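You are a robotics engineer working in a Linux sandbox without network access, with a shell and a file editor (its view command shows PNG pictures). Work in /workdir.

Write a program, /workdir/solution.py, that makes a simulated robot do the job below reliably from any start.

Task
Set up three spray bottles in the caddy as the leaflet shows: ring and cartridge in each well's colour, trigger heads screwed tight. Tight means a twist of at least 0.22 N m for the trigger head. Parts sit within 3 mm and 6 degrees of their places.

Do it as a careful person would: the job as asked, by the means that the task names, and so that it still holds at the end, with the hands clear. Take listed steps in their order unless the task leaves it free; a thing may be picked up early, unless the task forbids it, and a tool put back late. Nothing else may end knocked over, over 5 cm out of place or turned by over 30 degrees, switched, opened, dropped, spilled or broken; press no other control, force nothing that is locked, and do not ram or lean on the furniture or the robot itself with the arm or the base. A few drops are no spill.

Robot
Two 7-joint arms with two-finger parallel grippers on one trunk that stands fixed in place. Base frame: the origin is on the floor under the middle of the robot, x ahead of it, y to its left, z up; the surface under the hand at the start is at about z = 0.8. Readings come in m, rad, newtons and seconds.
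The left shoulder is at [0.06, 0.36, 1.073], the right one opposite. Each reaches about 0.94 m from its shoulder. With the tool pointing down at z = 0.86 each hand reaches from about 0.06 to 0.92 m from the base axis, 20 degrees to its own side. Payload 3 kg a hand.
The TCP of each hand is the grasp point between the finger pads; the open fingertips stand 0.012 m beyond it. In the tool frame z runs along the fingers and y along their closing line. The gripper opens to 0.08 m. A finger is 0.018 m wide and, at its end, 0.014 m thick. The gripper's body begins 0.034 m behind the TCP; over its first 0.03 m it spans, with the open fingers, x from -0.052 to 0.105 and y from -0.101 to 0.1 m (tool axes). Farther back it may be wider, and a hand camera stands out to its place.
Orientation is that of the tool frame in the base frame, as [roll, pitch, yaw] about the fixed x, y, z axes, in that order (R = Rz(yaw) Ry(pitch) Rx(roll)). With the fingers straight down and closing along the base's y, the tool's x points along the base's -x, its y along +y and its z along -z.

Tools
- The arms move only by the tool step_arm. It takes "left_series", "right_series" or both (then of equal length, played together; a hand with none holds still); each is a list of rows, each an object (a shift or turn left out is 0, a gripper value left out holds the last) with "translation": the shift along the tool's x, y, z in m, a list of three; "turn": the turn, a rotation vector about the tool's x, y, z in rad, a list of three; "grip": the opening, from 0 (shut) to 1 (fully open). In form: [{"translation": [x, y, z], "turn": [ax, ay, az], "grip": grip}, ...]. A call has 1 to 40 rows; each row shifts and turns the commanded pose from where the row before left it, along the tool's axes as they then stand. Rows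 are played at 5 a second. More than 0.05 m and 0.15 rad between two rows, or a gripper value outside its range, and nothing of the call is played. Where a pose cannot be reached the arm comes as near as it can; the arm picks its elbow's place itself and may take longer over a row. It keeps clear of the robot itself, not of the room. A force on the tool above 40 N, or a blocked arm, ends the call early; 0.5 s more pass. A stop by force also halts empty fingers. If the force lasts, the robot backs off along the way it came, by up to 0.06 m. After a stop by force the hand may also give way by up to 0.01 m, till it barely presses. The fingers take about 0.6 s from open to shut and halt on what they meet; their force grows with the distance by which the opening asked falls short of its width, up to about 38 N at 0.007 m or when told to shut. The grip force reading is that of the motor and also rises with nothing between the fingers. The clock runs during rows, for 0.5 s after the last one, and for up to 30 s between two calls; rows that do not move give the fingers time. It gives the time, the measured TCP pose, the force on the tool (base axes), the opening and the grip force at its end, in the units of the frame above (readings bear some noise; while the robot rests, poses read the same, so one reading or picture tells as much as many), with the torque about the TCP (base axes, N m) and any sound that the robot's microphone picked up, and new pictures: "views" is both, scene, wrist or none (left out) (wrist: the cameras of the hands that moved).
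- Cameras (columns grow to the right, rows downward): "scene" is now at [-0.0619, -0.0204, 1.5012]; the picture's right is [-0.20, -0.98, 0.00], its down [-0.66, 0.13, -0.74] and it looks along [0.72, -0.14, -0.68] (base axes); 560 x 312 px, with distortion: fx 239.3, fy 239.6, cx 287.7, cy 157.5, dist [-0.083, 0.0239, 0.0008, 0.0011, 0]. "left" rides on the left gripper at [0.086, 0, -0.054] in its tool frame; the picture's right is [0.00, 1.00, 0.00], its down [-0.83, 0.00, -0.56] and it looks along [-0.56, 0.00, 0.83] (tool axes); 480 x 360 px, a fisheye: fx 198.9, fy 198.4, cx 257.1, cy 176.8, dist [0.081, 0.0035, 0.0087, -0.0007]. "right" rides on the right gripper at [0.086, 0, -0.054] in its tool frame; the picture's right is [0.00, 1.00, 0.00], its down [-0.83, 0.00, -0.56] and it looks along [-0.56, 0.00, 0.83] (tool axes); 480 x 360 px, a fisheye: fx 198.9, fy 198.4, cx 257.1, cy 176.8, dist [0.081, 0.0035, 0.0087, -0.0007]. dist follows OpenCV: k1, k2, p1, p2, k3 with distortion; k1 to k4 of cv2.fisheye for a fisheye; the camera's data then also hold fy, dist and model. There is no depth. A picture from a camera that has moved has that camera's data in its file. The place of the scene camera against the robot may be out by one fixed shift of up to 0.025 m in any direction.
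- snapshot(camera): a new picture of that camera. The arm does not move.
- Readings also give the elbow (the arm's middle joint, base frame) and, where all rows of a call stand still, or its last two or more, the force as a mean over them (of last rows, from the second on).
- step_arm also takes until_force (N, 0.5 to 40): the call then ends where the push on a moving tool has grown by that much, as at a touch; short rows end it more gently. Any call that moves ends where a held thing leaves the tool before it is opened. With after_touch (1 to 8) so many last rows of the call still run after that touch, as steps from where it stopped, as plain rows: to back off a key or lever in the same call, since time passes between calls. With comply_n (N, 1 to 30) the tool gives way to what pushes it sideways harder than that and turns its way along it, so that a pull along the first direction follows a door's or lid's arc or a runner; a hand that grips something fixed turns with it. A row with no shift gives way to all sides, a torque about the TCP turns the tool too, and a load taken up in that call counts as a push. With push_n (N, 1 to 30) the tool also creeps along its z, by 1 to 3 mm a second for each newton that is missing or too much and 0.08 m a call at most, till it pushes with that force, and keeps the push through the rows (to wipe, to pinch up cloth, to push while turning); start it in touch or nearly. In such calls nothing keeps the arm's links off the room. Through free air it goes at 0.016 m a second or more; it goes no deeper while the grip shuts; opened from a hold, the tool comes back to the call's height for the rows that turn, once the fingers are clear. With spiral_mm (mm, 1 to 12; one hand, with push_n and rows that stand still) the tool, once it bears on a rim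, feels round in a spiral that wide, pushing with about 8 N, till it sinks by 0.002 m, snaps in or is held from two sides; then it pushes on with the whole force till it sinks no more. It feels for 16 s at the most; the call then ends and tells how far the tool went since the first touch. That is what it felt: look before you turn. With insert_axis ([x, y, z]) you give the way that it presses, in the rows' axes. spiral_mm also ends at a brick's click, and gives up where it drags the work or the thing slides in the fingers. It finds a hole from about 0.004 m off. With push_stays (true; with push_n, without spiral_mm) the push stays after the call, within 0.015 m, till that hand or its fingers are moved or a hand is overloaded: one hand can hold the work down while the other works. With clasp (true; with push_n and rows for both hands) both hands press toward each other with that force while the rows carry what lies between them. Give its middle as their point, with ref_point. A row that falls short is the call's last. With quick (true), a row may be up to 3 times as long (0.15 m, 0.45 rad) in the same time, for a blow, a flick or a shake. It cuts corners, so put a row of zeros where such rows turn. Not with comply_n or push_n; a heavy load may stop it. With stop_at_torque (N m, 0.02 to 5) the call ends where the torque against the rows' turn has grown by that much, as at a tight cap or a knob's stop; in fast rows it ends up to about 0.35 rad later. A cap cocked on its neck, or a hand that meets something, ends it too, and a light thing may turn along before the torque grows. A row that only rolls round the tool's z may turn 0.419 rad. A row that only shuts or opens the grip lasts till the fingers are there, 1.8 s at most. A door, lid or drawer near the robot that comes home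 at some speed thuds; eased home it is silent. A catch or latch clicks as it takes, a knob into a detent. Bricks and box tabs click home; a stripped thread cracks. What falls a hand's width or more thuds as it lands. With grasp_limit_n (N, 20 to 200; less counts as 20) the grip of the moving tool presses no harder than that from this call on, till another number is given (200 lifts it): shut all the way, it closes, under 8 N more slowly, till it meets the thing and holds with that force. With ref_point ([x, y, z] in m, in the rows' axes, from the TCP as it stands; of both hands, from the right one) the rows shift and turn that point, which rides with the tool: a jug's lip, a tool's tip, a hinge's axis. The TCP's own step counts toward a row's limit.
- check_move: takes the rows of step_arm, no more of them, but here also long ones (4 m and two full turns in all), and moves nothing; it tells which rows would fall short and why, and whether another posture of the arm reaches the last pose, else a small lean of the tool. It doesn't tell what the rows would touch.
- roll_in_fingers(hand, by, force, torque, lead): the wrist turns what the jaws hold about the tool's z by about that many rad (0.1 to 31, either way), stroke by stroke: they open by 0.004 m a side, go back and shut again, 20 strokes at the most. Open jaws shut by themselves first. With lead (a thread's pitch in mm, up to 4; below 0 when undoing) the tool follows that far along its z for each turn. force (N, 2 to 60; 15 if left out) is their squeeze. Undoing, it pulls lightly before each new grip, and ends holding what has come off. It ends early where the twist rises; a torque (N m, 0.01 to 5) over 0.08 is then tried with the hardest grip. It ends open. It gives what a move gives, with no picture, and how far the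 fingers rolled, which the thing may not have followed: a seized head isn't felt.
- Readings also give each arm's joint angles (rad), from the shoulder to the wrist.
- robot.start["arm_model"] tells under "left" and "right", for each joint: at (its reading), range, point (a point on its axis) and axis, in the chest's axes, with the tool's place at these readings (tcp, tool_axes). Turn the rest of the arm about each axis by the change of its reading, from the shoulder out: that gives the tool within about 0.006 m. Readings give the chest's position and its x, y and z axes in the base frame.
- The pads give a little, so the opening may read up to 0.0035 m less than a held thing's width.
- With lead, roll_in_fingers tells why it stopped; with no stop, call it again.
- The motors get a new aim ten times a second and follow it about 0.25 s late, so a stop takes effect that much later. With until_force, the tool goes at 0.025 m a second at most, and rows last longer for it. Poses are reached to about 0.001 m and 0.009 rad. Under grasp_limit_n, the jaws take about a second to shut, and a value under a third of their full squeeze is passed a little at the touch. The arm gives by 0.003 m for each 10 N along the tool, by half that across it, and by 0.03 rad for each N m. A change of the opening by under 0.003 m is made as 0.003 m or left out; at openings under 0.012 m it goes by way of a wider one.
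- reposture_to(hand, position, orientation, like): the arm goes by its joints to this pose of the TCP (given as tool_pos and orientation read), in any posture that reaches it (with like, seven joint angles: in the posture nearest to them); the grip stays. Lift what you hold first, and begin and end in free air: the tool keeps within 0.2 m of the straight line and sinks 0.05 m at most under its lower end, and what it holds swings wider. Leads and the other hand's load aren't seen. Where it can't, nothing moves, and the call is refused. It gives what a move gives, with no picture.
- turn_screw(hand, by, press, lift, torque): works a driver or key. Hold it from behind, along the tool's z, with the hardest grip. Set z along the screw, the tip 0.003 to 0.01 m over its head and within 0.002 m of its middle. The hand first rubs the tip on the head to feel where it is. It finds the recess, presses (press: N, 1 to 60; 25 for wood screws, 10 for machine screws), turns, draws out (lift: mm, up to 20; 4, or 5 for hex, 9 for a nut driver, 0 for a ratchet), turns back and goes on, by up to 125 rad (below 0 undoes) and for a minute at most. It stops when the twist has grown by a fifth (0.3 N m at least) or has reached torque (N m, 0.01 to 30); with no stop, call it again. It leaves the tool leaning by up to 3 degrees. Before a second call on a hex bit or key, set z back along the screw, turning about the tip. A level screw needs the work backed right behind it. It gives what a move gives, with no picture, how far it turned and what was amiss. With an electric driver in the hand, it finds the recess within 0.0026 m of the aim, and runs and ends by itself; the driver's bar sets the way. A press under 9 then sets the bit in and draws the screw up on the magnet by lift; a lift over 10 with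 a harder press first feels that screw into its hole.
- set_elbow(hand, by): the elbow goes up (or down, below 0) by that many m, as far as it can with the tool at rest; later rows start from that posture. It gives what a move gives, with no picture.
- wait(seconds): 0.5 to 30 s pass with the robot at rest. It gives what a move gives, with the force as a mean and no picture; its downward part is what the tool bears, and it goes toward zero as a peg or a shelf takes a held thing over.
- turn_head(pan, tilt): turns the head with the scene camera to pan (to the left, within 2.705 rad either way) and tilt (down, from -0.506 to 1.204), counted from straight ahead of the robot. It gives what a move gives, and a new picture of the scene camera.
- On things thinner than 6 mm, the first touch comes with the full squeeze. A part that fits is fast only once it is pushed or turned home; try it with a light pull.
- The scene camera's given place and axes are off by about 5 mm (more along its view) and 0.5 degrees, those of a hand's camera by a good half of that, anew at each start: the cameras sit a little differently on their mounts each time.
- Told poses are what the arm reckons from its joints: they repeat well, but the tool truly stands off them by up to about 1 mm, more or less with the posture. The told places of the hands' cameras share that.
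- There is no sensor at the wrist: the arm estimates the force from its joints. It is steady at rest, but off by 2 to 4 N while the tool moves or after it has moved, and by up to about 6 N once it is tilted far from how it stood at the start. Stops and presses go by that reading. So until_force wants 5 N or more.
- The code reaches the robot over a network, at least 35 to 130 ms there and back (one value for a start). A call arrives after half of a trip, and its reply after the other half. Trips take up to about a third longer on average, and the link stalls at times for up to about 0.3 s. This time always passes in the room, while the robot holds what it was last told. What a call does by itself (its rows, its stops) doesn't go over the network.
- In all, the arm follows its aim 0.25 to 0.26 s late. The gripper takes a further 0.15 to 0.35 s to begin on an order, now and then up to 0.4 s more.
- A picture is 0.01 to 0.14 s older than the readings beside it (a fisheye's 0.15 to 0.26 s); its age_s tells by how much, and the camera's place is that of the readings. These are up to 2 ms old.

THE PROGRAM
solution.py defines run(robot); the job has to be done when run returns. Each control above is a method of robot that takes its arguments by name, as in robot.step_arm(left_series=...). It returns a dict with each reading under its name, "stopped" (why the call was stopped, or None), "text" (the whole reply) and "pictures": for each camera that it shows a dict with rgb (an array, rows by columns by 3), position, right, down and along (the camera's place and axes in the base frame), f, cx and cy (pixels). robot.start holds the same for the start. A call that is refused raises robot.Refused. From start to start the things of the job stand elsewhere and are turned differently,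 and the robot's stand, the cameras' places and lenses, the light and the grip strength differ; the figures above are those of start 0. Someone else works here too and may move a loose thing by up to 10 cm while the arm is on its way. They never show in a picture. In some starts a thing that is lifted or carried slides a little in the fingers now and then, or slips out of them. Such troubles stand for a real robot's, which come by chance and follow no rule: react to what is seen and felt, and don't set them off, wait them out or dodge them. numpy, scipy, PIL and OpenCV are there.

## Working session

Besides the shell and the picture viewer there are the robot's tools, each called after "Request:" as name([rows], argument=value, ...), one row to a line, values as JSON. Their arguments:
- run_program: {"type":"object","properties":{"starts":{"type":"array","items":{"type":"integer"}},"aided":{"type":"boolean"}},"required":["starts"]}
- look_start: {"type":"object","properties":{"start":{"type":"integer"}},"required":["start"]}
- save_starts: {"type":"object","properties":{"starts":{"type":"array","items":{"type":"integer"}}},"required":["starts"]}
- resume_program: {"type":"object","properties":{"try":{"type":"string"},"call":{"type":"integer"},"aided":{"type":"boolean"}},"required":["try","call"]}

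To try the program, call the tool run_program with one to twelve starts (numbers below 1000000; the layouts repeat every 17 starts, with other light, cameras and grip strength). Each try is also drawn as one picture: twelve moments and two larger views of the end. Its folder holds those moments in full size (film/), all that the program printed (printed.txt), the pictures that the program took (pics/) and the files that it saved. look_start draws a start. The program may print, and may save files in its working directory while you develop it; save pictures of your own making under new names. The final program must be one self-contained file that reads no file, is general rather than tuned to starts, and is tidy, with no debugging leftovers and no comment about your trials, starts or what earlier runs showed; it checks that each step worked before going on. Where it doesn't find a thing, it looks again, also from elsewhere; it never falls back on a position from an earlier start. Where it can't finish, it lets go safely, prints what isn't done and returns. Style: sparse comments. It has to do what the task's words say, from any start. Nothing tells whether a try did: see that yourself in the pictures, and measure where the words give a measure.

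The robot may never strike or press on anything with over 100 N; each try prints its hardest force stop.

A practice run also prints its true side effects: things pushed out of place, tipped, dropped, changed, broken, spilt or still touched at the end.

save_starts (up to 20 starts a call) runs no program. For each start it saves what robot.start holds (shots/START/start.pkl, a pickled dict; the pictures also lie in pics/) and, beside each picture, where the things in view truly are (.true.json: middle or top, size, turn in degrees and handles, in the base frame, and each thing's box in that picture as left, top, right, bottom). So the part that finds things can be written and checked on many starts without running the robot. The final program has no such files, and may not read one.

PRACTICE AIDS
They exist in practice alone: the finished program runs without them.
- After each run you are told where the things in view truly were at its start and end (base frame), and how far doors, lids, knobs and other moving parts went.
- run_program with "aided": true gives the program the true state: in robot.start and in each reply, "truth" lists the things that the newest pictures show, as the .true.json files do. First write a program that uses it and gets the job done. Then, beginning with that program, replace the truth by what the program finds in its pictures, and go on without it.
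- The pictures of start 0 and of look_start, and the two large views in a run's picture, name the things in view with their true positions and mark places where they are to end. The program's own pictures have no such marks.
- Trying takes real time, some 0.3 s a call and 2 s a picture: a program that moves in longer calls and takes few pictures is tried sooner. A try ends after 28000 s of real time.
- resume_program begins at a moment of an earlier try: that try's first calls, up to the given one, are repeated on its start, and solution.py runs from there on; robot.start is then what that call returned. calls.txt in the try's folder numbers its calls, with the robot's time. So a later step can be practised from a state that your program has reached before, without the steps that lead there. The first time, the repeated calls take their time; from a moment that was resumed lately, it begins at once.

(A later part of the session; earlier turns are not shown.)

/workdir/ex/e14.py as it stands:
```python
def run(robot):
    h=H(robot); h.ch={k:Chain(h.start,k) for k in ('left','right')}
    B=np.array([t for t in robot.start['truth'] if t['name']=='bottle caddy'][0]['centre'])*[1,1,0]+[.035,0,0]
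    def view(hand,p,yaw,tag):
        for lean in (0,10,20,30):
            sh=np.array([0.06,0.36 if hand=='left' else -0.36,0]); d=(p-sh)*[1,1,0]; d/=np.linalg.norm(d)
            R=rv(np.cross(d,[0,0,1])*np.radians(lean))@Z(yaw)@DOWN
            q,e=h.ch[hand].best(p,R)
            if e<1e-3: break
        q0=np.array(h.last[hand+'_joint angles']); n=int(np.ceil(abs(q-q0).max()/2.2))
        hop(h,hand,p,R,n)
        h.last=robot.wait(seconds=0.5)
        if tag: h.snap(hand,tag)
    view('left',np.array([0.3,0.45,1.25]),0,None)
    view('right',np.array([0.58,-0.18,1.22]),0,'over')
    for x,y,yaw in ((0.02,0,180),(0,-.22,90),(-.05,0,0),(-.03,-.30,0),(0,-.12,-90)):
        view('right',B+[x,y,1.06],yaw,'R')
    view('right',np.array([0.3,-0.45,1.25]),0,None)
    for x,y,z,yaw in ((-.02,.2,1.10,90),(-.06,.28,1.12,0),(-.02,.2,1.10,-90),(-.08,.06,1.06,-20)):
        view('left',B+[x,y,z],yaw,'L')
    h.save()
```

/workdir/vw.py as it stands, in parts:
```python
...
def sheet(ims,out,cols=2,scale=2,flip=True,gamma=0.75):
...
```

Request:
run_program(starts=[2,3,5,6,8,9,10,11,12,13,15,16], aided=true)

```text
start 2: the program ran to its end; ended at 53 s after 36 calls; force stops 0; side effects: none; picture: runs/019_start2/film.png
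truly, at the start (base frame, m): square bottle middle [0.669, 0.19, 0.87], turned -27.0 degrees; red code ring middle [0.52, -0.18, 0.818], turned 78.0 degrees; red refill cartridge middle [0.705, -0.249, 0.836], turned -66.0 degrees; square bottle middle [0.811, 0.033, 0.87], turned 125.0 degrees; blue code ring middle [0.522, -0.264, 0.818], turned 105.0 degrees; blue refill cartridge middle [0.686, -0.54, 0.836], turned -169.0 degrees; square bottle middle [0.665, 0.047, 0.87], turned 83.0 degrees; green code ring middle [0.829, -0.459, 0.818], turned -126.0 degrees; green refill cartridge middle [0.513, -0.482, 0.836], turned -81.0 degrees; trigger head middle [0.786, -0.345, 0.836], turned -149.0 degrees; trigger head middle [0.823, -0.215, 0.836], turned -118.0 degrees; trigger head middle [0.602, -0.574, 0.836], turned 42.0 degrees; bottle caddy middle [0.635, -0.18, 0.833], turned -90.0 degrees; bottle caddy leaflet middle [0.631, 0.463, 0.933], turned -81.0 degrees; bottle caddy board middle [0.67, -0.18, 0.863], turned -90.0 degrees
truly, at the end (base frame, m): square bottle middle [0.669, 0.19, 0.87], turned -27.0 degrees; red code ring middle [0.52, -0.18, 0.818], turned 78.0 degrees; red refill cartridge middle [0.705, -0.249, 0.836], turned -66.0 degrees; square bottle middle [0.811, 0.033, 0.87], turned 125.0 degrees; blue code ring middle [0.522, -0.264, 0.818], turned 105.0 degrees; blue refill cartridge middle [0.686, -0.54, 0.836], turned -169.0 degrees; square bottle middle [0.665, 0.047, 0.87], turned 83.0 degrees; green code ring middle [0.829, -0.459, 0.818], turned -126.0 degrees; green refill cartridge middle [0.513, -0.482, 0.836], turned -81.0 degrees; trigger head middle [0.786, -0.345, 0.836], turned -149.0 degrees; trigger head middle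 [0.823, -0.215, 0.836], turned -118.0 degrees; trigger head middle [0.602, -0.574, 0.836], turned 42.0 degrees; bottle caddy middle [0.635, -0.18, 0.833], turned -90.0 degrees; bottle caddy board middle [0.67, -0.18, 0.863], turned -90.0 degrees; sponge middle [0.94, -0.26, 0.816]
truly, parts that move: blue nozzle turns from 0 (shut) to 90 (open) degrees: 0 at the start, 0 to 0 on the way, 0 at the end; blue trigger turns from 0 (shut) to 30 (open) degrees: -0 at the start, -0 to -0 on the way, -0 at the end

start 3: the program ran to its end; ended at 54 s after 36 calls; force stops 0; side effects: none; picture: runs/019_start3/film.png
truly, at the start (base frame, m): square bottle middle [0.807, -0.143, 0.87], turned -33.0 degrees; red code ring middle [0.611, -0.628, 0.815], turned -6.0 degrees; red refill cartridge middle [0.785, -0.616, 0.836], turned -45.0 degrees; square bottle middle [0.738, 0.126, 0.87], turned -149.0 degrees; blue code ring middle [0.84, -0.245, 0.815], turned 36.0 degrees; blue refill cartridge middle [0.632, -0.548, 0.836], turned 152.0 degrees; square bottle middle [0.658, 0.064, 0.87], turned -162.0 degrees; green code ring middle [0.581, -0.489, 0.818], turned 19.0 degrees; green refill cartridge middle [0.735, -0.359, 0.836], turned -180.0 degrees; trigger head middle [0.509, -0.123, 0.836], turned 72.0 degrees; trigger head middle [0.772, 0.006, 0.836], turned 50.0 degrees; trigger head middle [0.815, -0.422, 0.836], turned 9.0 degrees; bottle caddy middle [0.635, -0.23, 0.833], turned -90.0 degrees; bottle caddy leaflet middle [0.652, 0.441, 0.933], turned -92.0 degrees; bottle caddy board middle [0.67, -0.23, 0.863], turned -90.0 degrees
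truly, at the end (base frame, m): square bottle middle [0.807, -0.143, 0.87], turned -33.0 degrees; red code ring middle [0.611, -0.628, 0.815], turned -6.0 degrees; red refill cartridge middle [0.785, -0.616, 0.836], turned -45.0 degrees; square bottle middle [0.738, 0.126, 0.87], turned -149.0 degrees; blue code ring middle [0.84, -0.245, 0.815], turned 36.0 degrees; blue refill cartridge middle [0.632, -0.548, 0.836], turned 152.0 degrees; square bottle middle [0.658, 0.064, 0.87], turned -162.0 degrees; green code ring middle [0.581, -0.489, 0.818], turned 19.0 degrees; green refill cartridge middle [0.735, -0.359, 0.836], turned -180.0 degrees; trigger head middle [0.509, -0.123, 0.836], turned 72.0 degrees; trigger head middle [0.772, 0.006, 0.836], turned 50.0 degrees; trigger head middle [0.815, -0.422, 0.836], turned 9.0 degrees; bottle caddy middle [0.635, -0.23, 0.833], turned -90.0 degrees; bottle caddy board middle [0.67, -0.23, 0.863], turned -90.0 degrees; sponge middle [0.94, -0.31, 0.816]
truly, parts that move: blue trigger turns from 0 (shut) to 30 (open) degrees: -0 at the start, -0 to -0 on the way, -0 at the end; blue nozzle turns from 0 (shut) to 90 (open) degrees: 0 at the start, 0 to 0 on the way, 0 at the end

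start 5: the program ran to its end; ended at 53 s after 36 calls; force stops 0; side effects: none; picture: runs/019_start5/film.png
truly, at the start (base frame, m): square bottle middle [0.681, 0.097, 0.87], turned 34.0 degrees; red code ring middle [0.773, -0.289, 0.818], turned -5.0 degrees; red refill cartridge middle [0.682, -0.619, 0.836], turned -98.0 degrees; square bottle middle [0.765, 0.043, 0.87], turned -95.0 degrees; blue code ring middle [0.504, -0.496, 0.816], turned -62.0 degrees; blue refill cartridge middle [0.66, -0.566, 0.836], turned 176.0 degrees; square bottle middle [0.541, 0.096, 0.87], turned 149.0 degrees; green code ring middle [0.52, -0.62, 0.815], turned 118.0 degrees; green refill cartridge middle [0.55, -0.243, 0.836], turned -68.0 degrees; trigger head middle [0.746, -0.202, 0.836], turned -141.0 degrees; trigger head middle [0.562, -0.125, 0.836], turned -136.0 degrees; trigger head middle [0.535, -0.384, 0.836], turned 66.0 degrees; bottle caddy middle [0.635, -0.23, 0.833], turned -90.0 degrees; bottle caddy leaflet middle [0.675, 0.423, 0.933], turned -94.0 degrees; bottle caddy board middle [0.67, -0.23, 0.863], turned -90.0 degrees; measuring jug middle [0.975, 0.15, 0.872], turned 110.0 degrees
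truly, at the end (base frame, m): square bottle middle [0.681, 0.097, 0.87], turned 34.0 degrees; red code ring middle [0.773, -0.289, 0.818], turned -5.0 degrees; red refill cartridge middle [0.682, -0.619, 0.836], turned -98.0 degrees; square bottle middle [0.765, 0.043, 0.87], turned -95.0 degrees; blue code ring middle [0.504, -0.496, 0.816], turned -62.0 degrees; blue refill cartridge middle [0.66, -0.566, 0.836], turned 176.0 degrees; square bottle middle [0.541, 0.096, 0.87], turned 149.0 degrees; green code ring middle [0.52, -0.62, 0.815], turned 118.0 degrees; green refill cartridge middle [0.55, -0.243, 0.836], turned -68.0 degrees; trigger head middle [0.746, -0.202, 0.836], turned -141.0 degrees; trigger head middle [0.562, -0.125, 0.836], turned -136.0 degrees; trigger head middle [0.535, -0.384, 0.836], turned 66.0 degrees; bottle caddy middle [0.635, -0.23, 0.833], turned -90.0 degrees; bottle caddy board middle [0.67, -0.23, 0.863], turned -90.0 degrees; sponge middle [0.94, -0.31, 0.816]
truly, parts that move: blue trigger turns from 0 (shut) to 30 (open) degrees: -0 at the start, -0 to -0 on the way, -0 at the end; blue nozzle turns from 0 (shut) to 90 (open) degrees: 0 at the start, 0 to 0 on the way, 0 at the end

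start 6: the program ran to its end; ended at 52 s after 35 calls; force stops 0; side effects: none; picture: runs/019_start6/film.png
truly, at the start (base frame, m): square bottle middle [0.677, -0.064, 0.87], turned 75.0 degrees; red code ring middle [0.587, -0.616, 0.818], turned -171.0 degrees; red refill cartridge middle [0.713, -0.457, 0.836], turned -1.0 degrees; square bottle middle [0.585, 0.098, 0.87], turned -22.0 degrees; blue code ring middle [0.644, -0.257, 0.818], turned -84.0 degrees; blue refill cartridge middle [0.715, -0.391, 0.836], turned -170.0 degrees; square bottle middle [0.677, 0.022, 0.87], turned -113.0 degrees; green code ring middle [0.481, -0.626, 0.816], turned -13.0 degrees; green refill cartridge middle [0.42, -0.598, 0.836], turned -11.0 degrees; trigger head middle [0.609, -0.153, 0.836], turned 66.0 degrees; trigger head middle [0.732, -0.314, 0.838], turned -52.0 degrees; trigger head middle [0.42, -0.294, 0.836], turned 29.0 degrees; bottle caddy middle [0.535, -0.23, 0.833], turned -90.0 degrees; bottle caddy board middle [0.57, -0.23, 0.863], turned -90.0 degrees; bottle caddy leaflet middle [0.594, 0.411, 0.933], turned -88.0 degrees; blue trigger middle [0.928, 0.023, 1.032], turned to -0.0 degrees (shut 0.0, open 30.0)
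truly, at the end (base frame, m): square bottle middle [0.677, -0.064, 0.87], turned 75.0 degrees; red code ring middle [0.587, -0.616, 0.818], turned -171.0 degrees; red refill cartridge middle [0.713, -0.457, 0.836], turned -1.0 degrees; square bottle middle [0.585, 0.098, 0.87], turned -22.0 degrees; blue code ring middle [0.644, -0.257, 0.818], turned -84.0 degrees; blue refill cartridge middle [0.715, -0.391, 0.836], turned -170.0 degrees; square bottle middle [0.677, 0.022, 0.87], turned -113.0 degrees; green code ring middle [0.481, -0.626, 0.816], turned -13.0 degrees; green refill cartridge middle [0.42, -0.598, 0.836], turned -11.0 degrees; trigger head middle [0.609, -0.153, 0.836], turned 66.0 degrees; trigger head middle [0.732, -0.314, 0.838], turned -52.0 degrees; trigger head middle [0.42, -0.294, 0.836], turned 29.0 degrees; bottle caddy middle [0.535, -0.23, 0.833], turned -90.0 degrees; bottle caddy board middle [0.57, -0.23, 0.863], turned -90.0 degrees; sponge middle [0.84, -0.31, 0.816]
truly, parts that move: blue trigger turns from 0 (shut) to 30 (open) degrees: -0 at the start, -0 to -0 on the way, -0 at the end; blue nozzle turns from 0 (shut) to 90 (open) degrees: 0 at the start, 0 to 0 on the way, 0 at the end

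start 8: the program ran to its end; ended at 55 s after 36 calls; force stops 0; side effects: none; picture: runs/019_start8/film.png
truly, at the start (base frame, m): square bottle middle [0.515, 0.236, 0.87], turned -36.0 degrees; red code ring middle [0.5, -0.18, 0.818], turned 108.0 degrees; red refill cartridge middle [0.774, -0.356, 0.836], turned 166.0 degrees; square bottle middle [0.721, 0.1, 0.87], turned -1.0 degrees; blue code ring middle [0.489, -0.291, 0.818], turned 21.0 degrees; blue refill cartridge middle [0.66, -0.548, 0.812], turned -178.0 degrees; square bottle middle [0.713, 0.202, 0.87], turned -86.0 degrees; green code ring middle [0.507, -0.489, 0.818], turned 53.0 degrees; green refill cartridge middle [0.618, -0.467, 0.836], turned 62.0 degrees; trigger head middle [0.478, 0.027, 0.836], turned 41.0 degrees; trigger head middle [0.694, 0.025, 0.836], turned -101.0 degrees; trigger head middle [0.513, -0.056, 0.836], turned -124.0 degrees; bottle caddy leaflet middle [0.59, 0.543, 0.933], turned -90.0 degrees; bottle caddy middle [0.585, -0.13, 0.833], turned -90.0 degrees; bottle caddy board middle [0.62, -0.13, 0.863], turned -90.0 degrees; spray head middle [0.971, 0.072, 0.945], turned -97.0 degrees
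truly, at the end (base frame, m): square bottle middle [0.515, 0.236, 0.87], turned -36.0 degrees; red code ring middle [0.5, -0.18, 0.818], turned 108.0 degrees; red refill cartridge middle [0.774, -0.356, 0.836], turned 166.0 degrees; square bottle middle [0.721, 0.1, 0.87], turned -1.0 degrees; blue code ring middle [0.489, -0.291, 0.818], turned 21.0 degrees; blue refill cartridge middle [0.66, -0.548, 0.812], turned -178.0 degrees; square bottle middle [0.713, 0.202, 0.87], turned -86.0 degrees; green code ring middle [0.507, -0.489, 0.818], turned 53.0 degrees; green refill cartridge middle [0.618, -0.467, 0.836], turned 62.0 degrees; trigger head middle [0.478, 0.027, 0.836], turned 41.0 degrees; trigger head middle [0.694, 0.025, 0.836], turned -101.0 degrees; trigger head middle [0.513, -0.056, 0.836], turned -124.0 degrees; bottle caddy middle [0.585, -0.13, 0.833], turned -90.0 degrees; bottle caddy board middle [0.62, -0.13, 0.863], turned -90.0 degrees; sponge middle [0.89, -0.21, 0.816]
truly, parts that move: blue trigger turns from 0 (shut) to 30 (open) degrees: -0 at the start, -0 to -0 on the way, -0 at the end; blue nozzle turns from 0 (shut) to 90 (open) degrees: 0 at the start, 0 to 0 on the way, 0 at the end

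start 9: the program ran to its end; ended at 53 s after 36 calls; force stops 0; side effects: none; picture: runs/019_start9/film.png
truly, at the start (base frame, m): square bottle middle [0.721, 0.001, 0.87], turned -139.0 degrees; red code ring middle [0.45, -0.199, 0.815], turned 32.0 degrees; red refill cartridge middle [0.525, -0.379, 0.836], turned -95.0 degrees; square bottle middle [0.771, 0.164, 0.87], turned 64.0 degrees; blue code ring middle [0.478, -0.02, 0.818], turned 51.0 degrees; blue refill cartridge middle [0.75, -0.166, 0.836], turned -54.0 degrees; square bottle middle [0.515, 0.283, 0.87], turned 116.0 degrees; green code ring middle [0.738, -0.393, 0.818], turned -104.0 degrees; green refill cartridge middle [0.514, -0.452, 0.836], turned 63.0 degrees; trigger head middle [0.472, -0.092, 0.837], turned -161.0 degrees; trigger head middle [0.743, -0.27, 0.847], turned 5.0 degrees; trigger head middle [0.671, -0.491, 0.82], turned -82.0 degrees; bottle caddy middle [0.585, -0.08, 0.833], turned -90.0 degrees; bottle caddy board middle [0.62, -0.08, 0.863], turned -90.0 degrees; bottle caddy leaflet middle [0.606, 0.555, 0.933], turned -99.0 degrees; nail brush middle [0.9, -0.29, 0.817], turned -20.0 degrees
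truly, at the end (base frame, m): square bottle middle [0.721, 0.001, 0.87], turned -139.0 degrees; red code ring middle [0.45, -0.199, 0.815], turned 32.0 degrees; red refill cartridge middle [0.525, -0.379, 0.836], turned -95.0 degrees; square bottle middle [0.771, 0.164, 0.87], turned 64.0 degrees; blue code ring middle [0.478, -0.02, 0.818], turned 51.0 degrees; blue refill cartridge middle [0.75, -0.166, 0.836], turned -54.0 degrees; square bottle middle [0.515, 0.283, 0.87], turned 116.0 degrees; green code ring middle [0.738, -0.393, 0.818], turned -104.0 degrees; green refill cartridge middle [0.514, -0.452, 0.836], turned 63.0 degrees; trigger head middle [0.472, -0.092, 0.837], turned -161.0 degrees; trigger head middle [0.743, -0.27, 0.847], turned 5.0 degrees; trigger head middle [0.671, -0.491, 0.82], turned -82.0 degrees; bottle caddy middle [0.585, -0.08, 0.833], turned -90.0 degrees; bottle caddy board middle [0.62, -0.08, 0.863], turned -90.0 degrees; sponge middle [0.89, -0.16, 0.816]
truly, parts that move: kitchen cleaner trigger turns from 0 (shut) to 20 (open) degrees: -0 at the start, -0 to -0 on the way, -0 at the end; blue trigger turns from 0 (shut) to 30 (open) degrees: -0 at the start, -0 to -0 on the way, -0 at the end

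start 10: the program ran to its end; ended at 51 s after 36 calls; force stops 0; side effects: none; picture: runs/019_start10/film.png
truly, at the start (base frame, m): square bottle middle [0.521, 0.127, 0.87], turned -12.0 degrees; red code ring middle [0.639, -0.444, 0.818], turned -171.0 degrees; red refill cartridge middle [0.519, -0.535, 0.836], turned 51.0 degrees; square bottle middle [0.63, 0.197, 0.87], turned 165.0 degrees; blue code ring middle [0.814, -0.491, 0.818], turned -126.0 degrees; blue refill cartridge middle [0.738, -0.294, 0.836], turned -16.0 degrees; square bottle middle [0.767, -0.104, 0.87], turned -45.0 degrees; green code ring middle [0.684, -0.56, 0.818], turned 104.0 degrees; green refill cartridge middle [0.741, -0.602, 0.812], turned -5.0 degrees; trigger head middle [0.528, -0.066, 0.836], turned 59.0 degrees; trigger head middle [0.777, 0.058, 0.833], turned 0.0 degrees; trigger head middle [0.771, -0.396, 0.836], turned 170.0 degrees; bottle caddy middle [0.635, -0.18, 0.833], turned -90.0 degrees; bottle caddy leaflet middle [0.658, 0.472, 0.933], turned -96.0 degrees; bottle caddy board middle [0.67, -0.18, 0.863], turned -90.0 degrees
truly, at the end (base frame, m): square bottle middle [0.521, 0.127, 0.87], turned -12.0 degrees; red code ring middle [0.639, -0.444, 0.818], turned -171.0 degrees; red refill cartridge middle [0.519, -0.535, 0.836], turned 51.0 degrees; square bottle middle [0.63, 0.197, 0.87], turned 165.0 degrees; blue code ring middle [0.814, -0.491, 0.818], turned -126.0 degrees; blue refill cartridge middle [0.738, -0.294, 0.836], turned -16.0 degrees; square bottle middle [0.767, -0.104, 0.87], turned -45.0 degrees; green code ring middle [0.684, -0.56, 0.818], turned 104.0 degrees; green refill cartridge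 middle [0.741, -0.602, 0.812], turned -5.0 degrees; trigger head middle [0.528, -0.066, 0.836], turned 59.0 degrees; trigger head middle [0.777, 0.058, 0.833], turned 0.0 degrees; trigger head middle [0.771, -0.396, 0.836], turned 170.0 degrees; bottle caddy middle [0.635, -0.18, 0.833], turned -90.0 degrees; bottle caddy board middle [0.67, -0.18, 0.863], turned -90.0 degrees; sponge middle [0.94, -0.26, 0.816]
truly, parts that move: blue trigger turns from 0 (shut) to 30 (open) degrees: -0 at the start, -0 to -0 on the way, -0 at the end; blue nozzle turns from 0 (shut) to 90 (open) degrees: 0 at the start, 0 to 0 on the way, 0 at the end

start 11: the program ran to its end; ended at 56 s after 36 calls; force stops 0; side effects: none; picture: runs/019_start11/film.png
truly, at the start (base frame, m): square bottle middle [0.583, -0.19, 0.87], turned -51.0 degrees; red code ring middle [0.889, -0.372, 0.815], turned 143.0 degrees; red refill cartridge middle [0.571, -0.277, 0.836], turned 79.0 degrees; square bottle middle [0.706, 0.136, 0.87], turned -118.0 degrees; blue code ring middle [0.782, -0.597, 0.818], turned -103.0 degrees; blue refill cartridge middle [0.874, -0.555, 0.836], turned 25.0 degrees; square bottle middle [0.71, 0.015, 0.87], turned 143.0 degrees; green code ring middle [0.611, -0.618, 0.818], turned -179.0 degrees; green refill cartridge middle [0.906, -0.286, 0.812], turned -88.0 degrees; trigger head middle [0.814, 0.069, 0.836], turned -115.0 degrees; trigger head middle [0.771, -0.236, 0.836], turned 67.0 degrees; trigger head middle [0.57, -0.368, 0.836], turned 54.0 degrees; bottle caddy middle [0.685, -0.23, 0.833], turned -90.0 degrees; bottle caddy leaflet middle [0.67, 0.428, 0.933], turned -82.0 degrees; bottle caddy board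 middle [0.72, -0.23, 0.863], turned -90.0 degrees
truly, at the end (base frame, m): square bottle middle [0.583, -0.19, 0.87], turned -51.0 degrees; red code ring middle [0.889, -0.372, 0.815], turned 143.0 degrees; red refill cartridge middle [0.571, -0.277, 0.836], turned 79.0 degrees; square bottle middle [0.706, 0.136, 0.87], turned -118.0 degrees; blue code ring middle [0.782, -0.597, 0.818], turned -103.0 degrees; blue refill cartridge middle [0.874, -0.555, 0.836], turned 25.0 degrees; square bottle middle [0.71, 0.015, 0.87], turned 143.0 degrees; green code ring middle [0.611, -0.618, 0.818], turned -179.0 degrees; green refill cartridge middle [0.906, -0.286, 0.812], turned -88.0 degrees; trigger head middle [0.814, 0.069, 0.836], turned -115.0 degrees; trigger head middle [0.771, -0.236, 0.836], turned 67.0 degrees; trigger head middle [0.57, -0.368, 0.836], turned 54.0 degrees; bottle caddy middle [0.685, -0.23, 0.833], turned -90.0 degrees; bottle caddy board middle [0.72, -0.23, 0.863], turned -90.0 degrees; sponge middle [0.99, -0.31, 0.816]
truly, parts that move: blue nozzle turns from 0 (shut) to 90 (open) degrees: 0 at the start, 0 to 0 on the way, 0 at the end; blue trigger turns from 0 (shut) to 30 (open) degrees: -0 at the start, -0 to -0 on the way, -0 at the end

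start 12: the program ran to its end; ended at 53 s after 36 calls; force stops 0; side effects: none; picture: runs/019_start12/film.png
truly, at the start (base frame, m): square bottle middle [0.647, 0.131, 0.87], turned -14.0 degrees; red code ring middle [0.662, -0.615, 0.818], turned 102.0 degrees; red refill cartridge middle [0.741, -0.283, 0.836], turned 134.0 degrees; square bottle middle [0.533, 0.143, 0.87], turned -49.0 degrees; blue code ring middle [0.573, -0.511, 0.818], turned 6.0 degrees; blue refill cartridge middle [0.749, -0.455, 0.836], turned -71.0 degrees; square bottle middle [0.736, 0.07, 0.87], turned -112.0 degrees; green code ring middle [0.501, -0.573, 0.818], turned -10.0 degrees; green refill cartridge middle [0.759, -0.593, 0.836], turned 74.0 degrees; trigger head middle [0.771, -0.181, 0.844], turned -42.0 degrees; trigger head middle [0.469, -0.129, 0.832], turned 60.0 degrees; trigger head middle [0.48, -0.371, 0.836], turned 72.0 degrees; bottle caddy middle [0.585, -0.23, 0.833], turned -90.0 degrees; bottle caddy board middle [0.62, -0.23, 0.863], turned -90.0 degrees; bottle caddy leaflet middle [0.643, 0.425, 0.933], turned -90.0 degrees; blue nozzle middle [0.978, 0.023, 1.068], turned to 0.0 degrees (shut 0.0, open 90.0)
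truly, at the end (base frame, m): square bottle middle [0.647, 0.131, 0.87], turned -14.0 degrees; red code ring middle [0.662, -0.615, 0.818], turned 102.0 degrees; red refill cartridge middle [0.741, -0.283, 0.836], turned 134.0 degrees; square bottle middle [0.533, 0.143, 0.87], turned -49.0 degrees; blue code ring middle [0.573, -0.511, 0.818], turned 6.0 degrees; blue refill cartridge middle [0.749, -0.455, 0.836], turned -71.0 degrees; square bottle middle [0.736, 0.07, 0.87], turned -112.0 degrees; green code ring middle [0.501, -0.573, 0.818], turned -10.0 degrees; green refill cartridge middle [0.759, -0.593, 0.836], turned 74.0 degrees; trigger head middle [0.771, -0.181, 0.844], turned -42.0 degrees; trigger head middle [0.469, -0.129, 0.832], turned 60.0 degrees; trigger head middle [0.48, -0.371, 0.836], turned 72.0 degrees; bottle caddy middle [0.585, -0.23, 0.833], turned -90.0 degrees; bottle caddy board middle [0.62, -0.23, 0.863], turned -90.0 degrees; sponge middle [0.89, -0.31, 0.816]
truly, parts that move: blue nozzle turns from 0 (shut) to 90 (open) degrees: 0 at the start, 0 to 0 on the way, 0 at the end; blue trigger turns from 0 (shut) to 30 (open) degrees: -0 at the start, -0 to -0 on the way, -0 at the end

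start 13: the program ran to its end; ended at 55 s after 36 calls; force stops 0; side effects: none; picture: runs/019_start13/film.png
truly, at the start (base frame, m): square bottle middle [0.433, 0.137, 0.87], turned 89.0 degrees; red code ring middle [0.458, -0.303, 0.818], turned 156.0 degrees; red refill cartridge middle [0.557, -0.423, 0.836], turned 120.0 degrees; square bottle middle [0.413, -0.006, 0.87], turned 23.0 degrees; blue code ring middle [0.479, -0.559, 0.818], turned 20.0 degrees; blue refill cartridge middle [0.574, -0.561, 0.836], turned -65.0 degrees; square bottle middle [0.532, 0.054, 0.87], turned -26.0 degrees; green code ring middle [0.431, -0.458, 0.818], turned -44.0 degrees; green refill cartridge middle [0.703, -0.55, 0.836], turned -7.0 degrees; trigger head middle [0.668, -0.11, 0.836], turned 140.0 degrees; trigger head middle [0.654, 0.026, 0.836], turned 51.0 degrees; trigger head middle [0.648, -0.293, 0.836], turned -175.0 degrees; bottle caddy middle [0.535, -0.18, 0.833], turned -90.0 degrees; bottle caddy board middle [0.57, -0.18, 0.863], turned -90.0 degrees; bottle caddy leaflet middle [0.526, 0.471, 0.933], turned -83.0 degrees
truly, at the end (base frame, m): square bottle middle [0.433, 0.137, 0.87], turned 89.0 degrees; red code ring middle [0.458, -0.303, 0.818], turned 156.0 degrees; red refill cartridge middle [0.557, -0.423, 0.836], turned 120.0 degrees; square bottle middle [0.413, -0.006, 0.87], turned 23.0 degrees; blue code ring middle [0.479, -0.559, 0.818], turned 20.0 degrees; blue refill cartridge middle [0.574, -0.561, 0.836], turned -65.0 degrees; square bottle middle [0.532, 0.054, 0.87], turned -26.0 degrees; green code ring middle [0.431, -0.458, 0.818], turned -44.0 degrees; green refill cartridge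 middle [0.703, -0.55, 0.836], turned -7.0 degrees; trigger head middle [0.668, -0.11, 0.836], turned 140.0 degrees; trigger head middle [0.654, 0.026, 0.836], turned 51.0 degrees; trigger head middle [0.648, -0.293, 0.836], turned -175.0 degrees; bottle caddy middle [0.535, -0.18, 0.833], turned -90.0 degrees; bottle caddy board middle [0.57, -0.18, 0.863], turned -90.0 degrees; sponge middle [0.84, -0.26, 0.816]
truly, parts that move: blue nozzle turns from 0 (shut) to 90 (open) degrees: 0 at the start, 0 to 0 on the way, 0 at the end; blue trigger turns from 0 (shut) to 30 (open) degrees: -0 at the start, -0 to -0 on the way, -0 at the end

start 15: the program ran to its end; ended at 54 s after 36 calls; force stops 0; side effects: none; picture: runs/019_start15/film.png
truly, at the start (base frame, m): square bottle middle [0.53, -0.153, 0.87], turned -37.0 degrees; red code ring middle [0.736, -0.572, 0.818], turned -179.0 degrees; red refill cartridge middle [0.559, -0.299, 0.836], turned 137.0 degrees; square bottle middle [0.706, 0.098, 0.87], turned 44.0 degrees; blue code ring middle [0.81, -0.533, 0.818], turned 117.0 degrees; blue refill cartridge middle [0.717, -0.324, 0.836], turned 172.0 degrees; square bottle middle [0.545, 0.091, 0.87], turned -142.0 degrees; green code ring middle [0.698, -0.479, 0.818], turned -90.0 degrees; green refill cartridge middle [0.657, -0.536, 0.836], turned -113.0 degrees; trigger head middle [0.736, -0.385, 0.836], turned -110.0 degrees; trigger head middle [0.817, -0.253, 0.833], turned 34.0 degrees; trigger head middle [0.819, -0.353, 0.836], turned -97.0 degrees; bottle caddy middle [0.635, -0.23, 0.833], turned -90.0 degrees; bottle caddy board middle [0.67, -0.23, 0.863], turned -90.0 degrees; blue nozzle middle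 [1.028, 0.023, 1.068], turned to 0.0 degrees (shut 0.0, open 90.0); blue trigger middle [1.028, 0.023, 1.032], turned to -0.0 degrees (shut 0.0, open 30.0)
truly, at the end (base frame, m): square bottle middle [0.53, -0.153, 0.87], turned -37.0 degrees; red code ring middle [0.736, -0.572, 0.818], turned -179.0 degrees; red refill cartridge middle [0.559, -0.299, 0.836], turned 137.0 degrees; square bottle middle [0.706, 0.098, 0.87], turned 44.0 degrees; blue code ring middle [0.81, -0.533, 0.818], turned 117.0 degrees; blue refill cartridge middle [0.717, -0.324, 0.836], turned 172.0 degrees; square bottle middle [0.545, 0.091, 0.87], turned -142.0 degrees; green code ring middle [0.698, -0.479, 0.818], turned -90.0 degrees; green refill cartridge middle [0.657, -0.536, 0.836], turned -113.0 degrees; trigger head middle [0.736, -0.385, 0.836], turned -110.0 degrees; trigger head middle [0.817, -0.253, 0.833], turned 34.0 degrees; trigger head middle [0.819, -0.353, 0.836], turned -97.0 degrees; bottle caddy middle [0.635, -0.23, 0.833], turned -90.0 degrees; bottle caddy board middle [0.67, -0.23, 0.863], turned -90.0 degrees; sponge middle [0.94, -0.31, 0.816]
truly, parts that move: blue nozzle turns from 0 (shut) to 90 (open) degrees: 0 at the start, 0 to 0 on the way, 0 at the end; blue trigger turns from 0 (shut) to 30 (open) degrees: -0 at the start, -0 to -0 on the way, -0 at the end

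start 16: the program ran to its end; ended at 56 s after 36 calls; force stops 0; side effects: none; picture: runs/019_start16/film.png
truly, at the start (base frame, m): square bottle middle [0.495, 0.008, 0.87], turned 96.0 degrees; red code ring middle [0.451, -0.38, 0.815], turned -73.0 degrees; red refill cartridge middle [0.66, -0.091, 0.836], turned -175.0 degrees; square bottle middle [0.714, 0.146, 0.87], turned 108.0 degrees; blue code ring middle [0.753, -0.506, 0.818], turned 120.0 degrees; blue refill cartridge middle [0.465, -0.273, 0.836], turned 122.0 degrees; square bottle middle [0.491, 0.176, 0.87], turned 7.0 degrees; green code ring middle [0.734, -0.413, 0.818], turned 163.0 degrees; green refill cartridge middle [0.482, -0.216, 0.836], turned -149.0 degrees; trigger head middle [0.683, -0.216, 0.836], turned -110.0 degrees; trigger head middle [0.591, 0.125, 0.836], turned -28.0 degrees; trigger head middle [0.62, -0.371, 0.836], turned 166.0 degrees; bottle caddy middle [0.585, -0.13, 0.833], turned -90.0 degrees; bottle caddy board middle [0.62, -0.13, 0.863], turned -90.0 degrees; bottle caddy leaflet middle [0.604, 0.539, 0.933], turned -93.0 degrees; measuring jug middle [0.925, 0.25, 0.872], turned 110.0 degrees
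truly, at the end (base frame, m): square bottle middle [0.495, 0.008, 0.87], turned 96.0 degrees; red code ring middle [0.451, -0.38, 0.815], turned -73.0 degrees; red refill cartridge middle [0.66, -0.091, 0.836], turned -175.0 degrees; square bottle middle [0.714, 0.146, 0.87], turned 108.0 degrees; blue code ring middle [0.753, -0.506, 0.818], turned 120.0 degrees; blue refill cartridge middle [0.465, -0.273, 0.836], turned 122.0 degrees; square bottle middle [0.491, 0.176, 0.87], turned 7.0 degrees; green code ring middle [0.734, -0.413, 0.818], turned 163.0 degrees; green refill cartridge middle [0.482, -0.216, 0.836], turned -149.0 degrees; trigger head middle [0.683, -0.216, 0.836], turned -110.0 degrees; trigger head middle [0.591, 0.125, 0.836], turned -28.0 degrees; trigger head middle [0.62, -0.371, 0.836], turned 166.0 degrees; bottle caddy middle [0.585, -0.13, 0.833], turned -90.0 degrees; bottle caddy board middle [0.62, -0.13, 0.863], turned -90.0 degrees; sponge middle [0.89, -0.21, 0.816]
truly, parts that move: blue trigger turns from 0 (shut) to 30 (open) degrees: -0 at the start, -0 to -0 on the way, -0 at the end; blue nozzle turns from 0 (shut) to 90 (open) degrees: 0 at the start, 0 to 0 on the way, 0 at the end
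```

```bash
cd /workdir; ls -la --time-style=full-iso runs/019*/shots.pkl | awk '{print $7,$9}'
python3 -c "
import pickle,vw
S=pickle.load(open('runs/018_start14/shots.pkl','rb'))
vw.sheet([s['rgb'] for s in S],'v/a.png',cols=4,scale=1)"
```

```text
11:44:08.972185633 runs/019_start10/shots.pkl
11:44:19.928186011 runs/019_start11/shots.pkl
11:43:53.396185096 runs/019_start12/shots.pkl
11:44:14.988185841 runs/019_start13/shots.pkl
11:43:57.188185227 runs/019_start15/shots.pkl
11:44:16.372185888 runs/019_start16/shots.pkl
11:43:40.684184658 runs/019_start2/shots.pkl
11:43:55.724185177 runs/019_start3/shots.pkl
11:43:39.004184600 runs/019_start5/shots.pkl
11:43:53.932185115 runs/019_start6/shots.pkl
11:43:45.540184826 runs/019_start8/shots.pkl
11:43:45.228184815 runs/019_start9/shots.pkl
```

View /workdir/v/a.png

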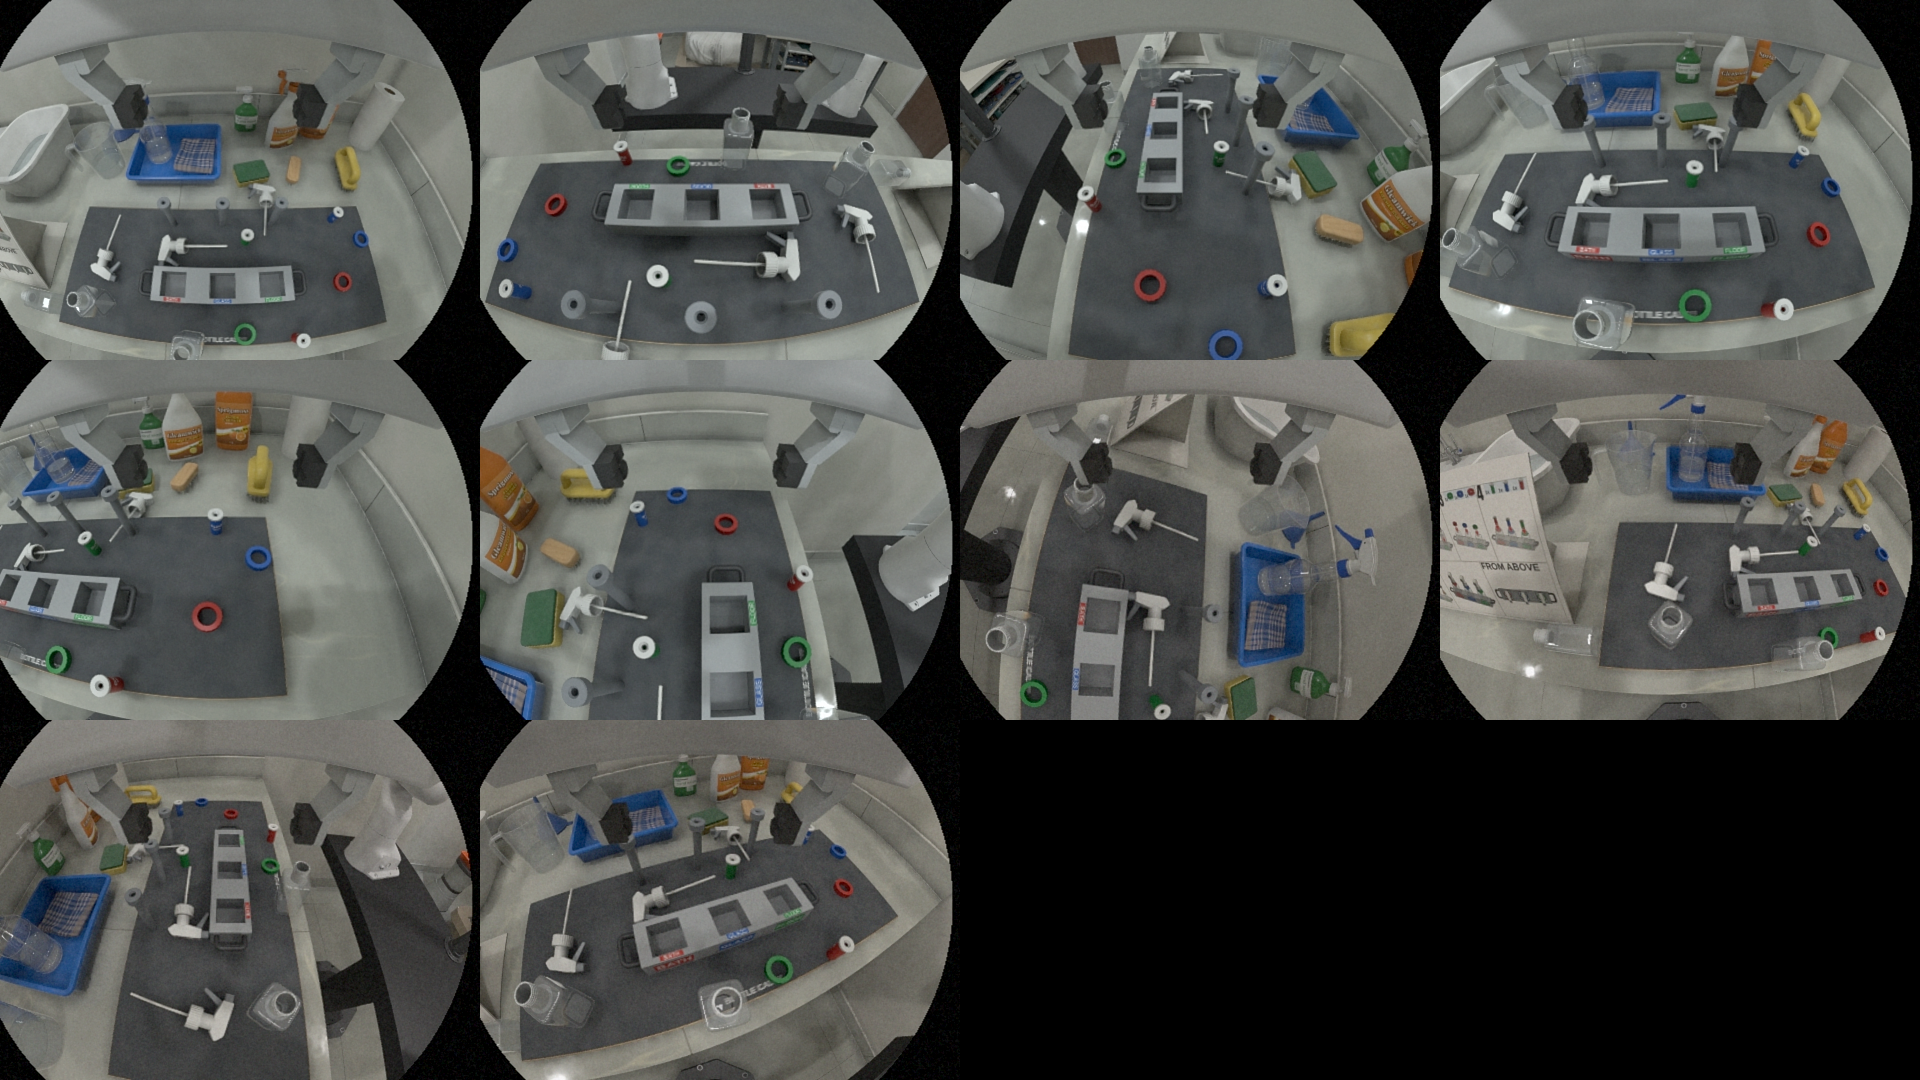

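```bash
cd /workdir
python3 -c "
import pickle,vw,numpy as np
L=[]
for f,ks in (('018_start1',(6,7)),('019_start10',(6,7)),('019_start13',(7,8))):
    S=pickle.load(open('runs/%s/shots.pkl'%f,'rb')); L+=[S[k]['rgb'] for k in ks]
vw.sheet(L,'v/a.png',cols=3,scale=1.3)
for t in S[7]['truth']:
    if 'leaf' in t['name'] or 'board' in t['name']: print(t)
"; cat ex/m1.py | head -60
```

```text
{'name': 'bottle caddy board', 'centre': [0.57, -0.18, 0.863], 'size': [0.78, 0.32, 0.126], 'yaw': -90.0, 'tilt': 0, 'foot_top_z': [0.8, 0.926]}
import sys; sys.path[:0]=['ex','.']
from cam import *; from vw import sheet
from scipy.optimize import least_squares
from scipy.ndimage import map_coordinates
def model(g):
    L,W,sp,w,wx=g
    P=[];N=[]
    def rect(cx,cy,hx,hy,sgn,skipfront=False):
        for t in np.linspace(-0.9,0.9,(50 if sgn>0 else 15)):
            P.append([cx+hx,cy+t*hy,0]);N.append([sgn,0,0])
            if not skipfront: P.append([cx-hx,cy+t*hy,0]);N.append([-sgn,0,0])
        for t in np.linspace(-0.9,0.9,15):
            for s in (1,-1): P.append([cx+t*hx,cy+s*hy,0]);N.append([0,s*sgn,0])
    rect(0,0,W/2,L/2,1)
    for k in (-1,0,1): rect(wx,k*sp,w/2,w/2,-1,True)
    return np.array(P),np.array(N,float)
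def calib(shots,c0,free_f=False):
    Vs=[V(p) for p in shots]
    x=np.r_[np.zeros(7),c0,0,0.29,0.072,0.1,0.052,0.0]
    def pts(x):
        P,N=model(x[11:]); R=rv([0,0,x[10]]); return P@R.T+x[7:10],N@R.T
    for it,rad in enumerate((8,6,4,3,2,2,2)):
        P,N=pts(x); obs=[]
        for v in Vs:
            v.set(x[:7]); uv=v.proj(P); t=v.proj(P+1e-4*np.cross(N,[0,0,1]))-uv; t/=np.linalg.norm(t,axis=1)[:,None]
            n=np.stack([t[:,1],-t[:,0]],1); n*=np.sign(((v.proj(P+1e-4*N)-uv)*n).sum(1))[:,None]
            s=np.arange(-rad,rad+.01,0.25); Q=uv[:,None]+s[None,:,None]*n[:,None]
            f=lambda Q: map_coordinates(v.g,[Q[...,1],Q[...,0]],order=3)
            d=f(Q-0.5*n[:,None])-f(Q+0.5*n[:,None]); k=d.argmax(1)
            ok=(d.max(1)>4)&(k>0)&(k<len(s)-1)&(uv[:,1]<228)&(uv[:,1]>5)&(uv[:,0]>40)&(uv[:,0]<470)
            obs.append((ok,uv+s[k][:,None]*n,n))
        def res(x):
            P,N=pts(x); r=[]
            for v,(ok,q,n) in zip(Vs,obs):
                v.set(x[:7]); r.append(((v.proj(P)-q)*n).sum(1)[ok])
            return np.r_[np.concatenate(r),x[:3]/0.003,x[3:6]/0.005,x[6]/(0.01 if free_f else 1e-6)]
        o=least_squares(lambda x:np.r_[res(x),(x[11:]-[0.29,0.072,0.1,0.052,0])/(1e-5 if it<4 else 1e-2)],x,loss="soft_l1",f_scale=0.3,x_scale=0.001); x=o.x
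    print('cal',np.round(x[:7]*1000,2),'pos',np.round(x[7:11]*1000,2),'dims',np.round(x[11:]*1000,2),'mad',np.median(abs(o.fun)),len(o.fun))
    return x
if __name__=='__main__':
    S=pickle.load(open('runs/004_start14/shots.pkl','rb'))
    v=V(S[1]); im=v.rect([0.535,-0.18,0.853],[0,-1,0],[-1,0,0],(-.2,.2),(-.06,.06),0.00025)
    sheet([grid(im,(-.2,.2),(-.06,.06),0.00025)],'v/a.png',1,1,False,1)
    for ff in (False,True):
        x=calib(S[:7]+S[7:10],[0.535,-0.18,0.853],ff)
        calib(S[17:20]+S[21:23],[0.535,-0.18,0.853],ff)
    S=pickle.load(open('runs/003_start0/shots.pkl','rb'))
    calib(S[6:10],[0.685,-0.13,0.853])
```

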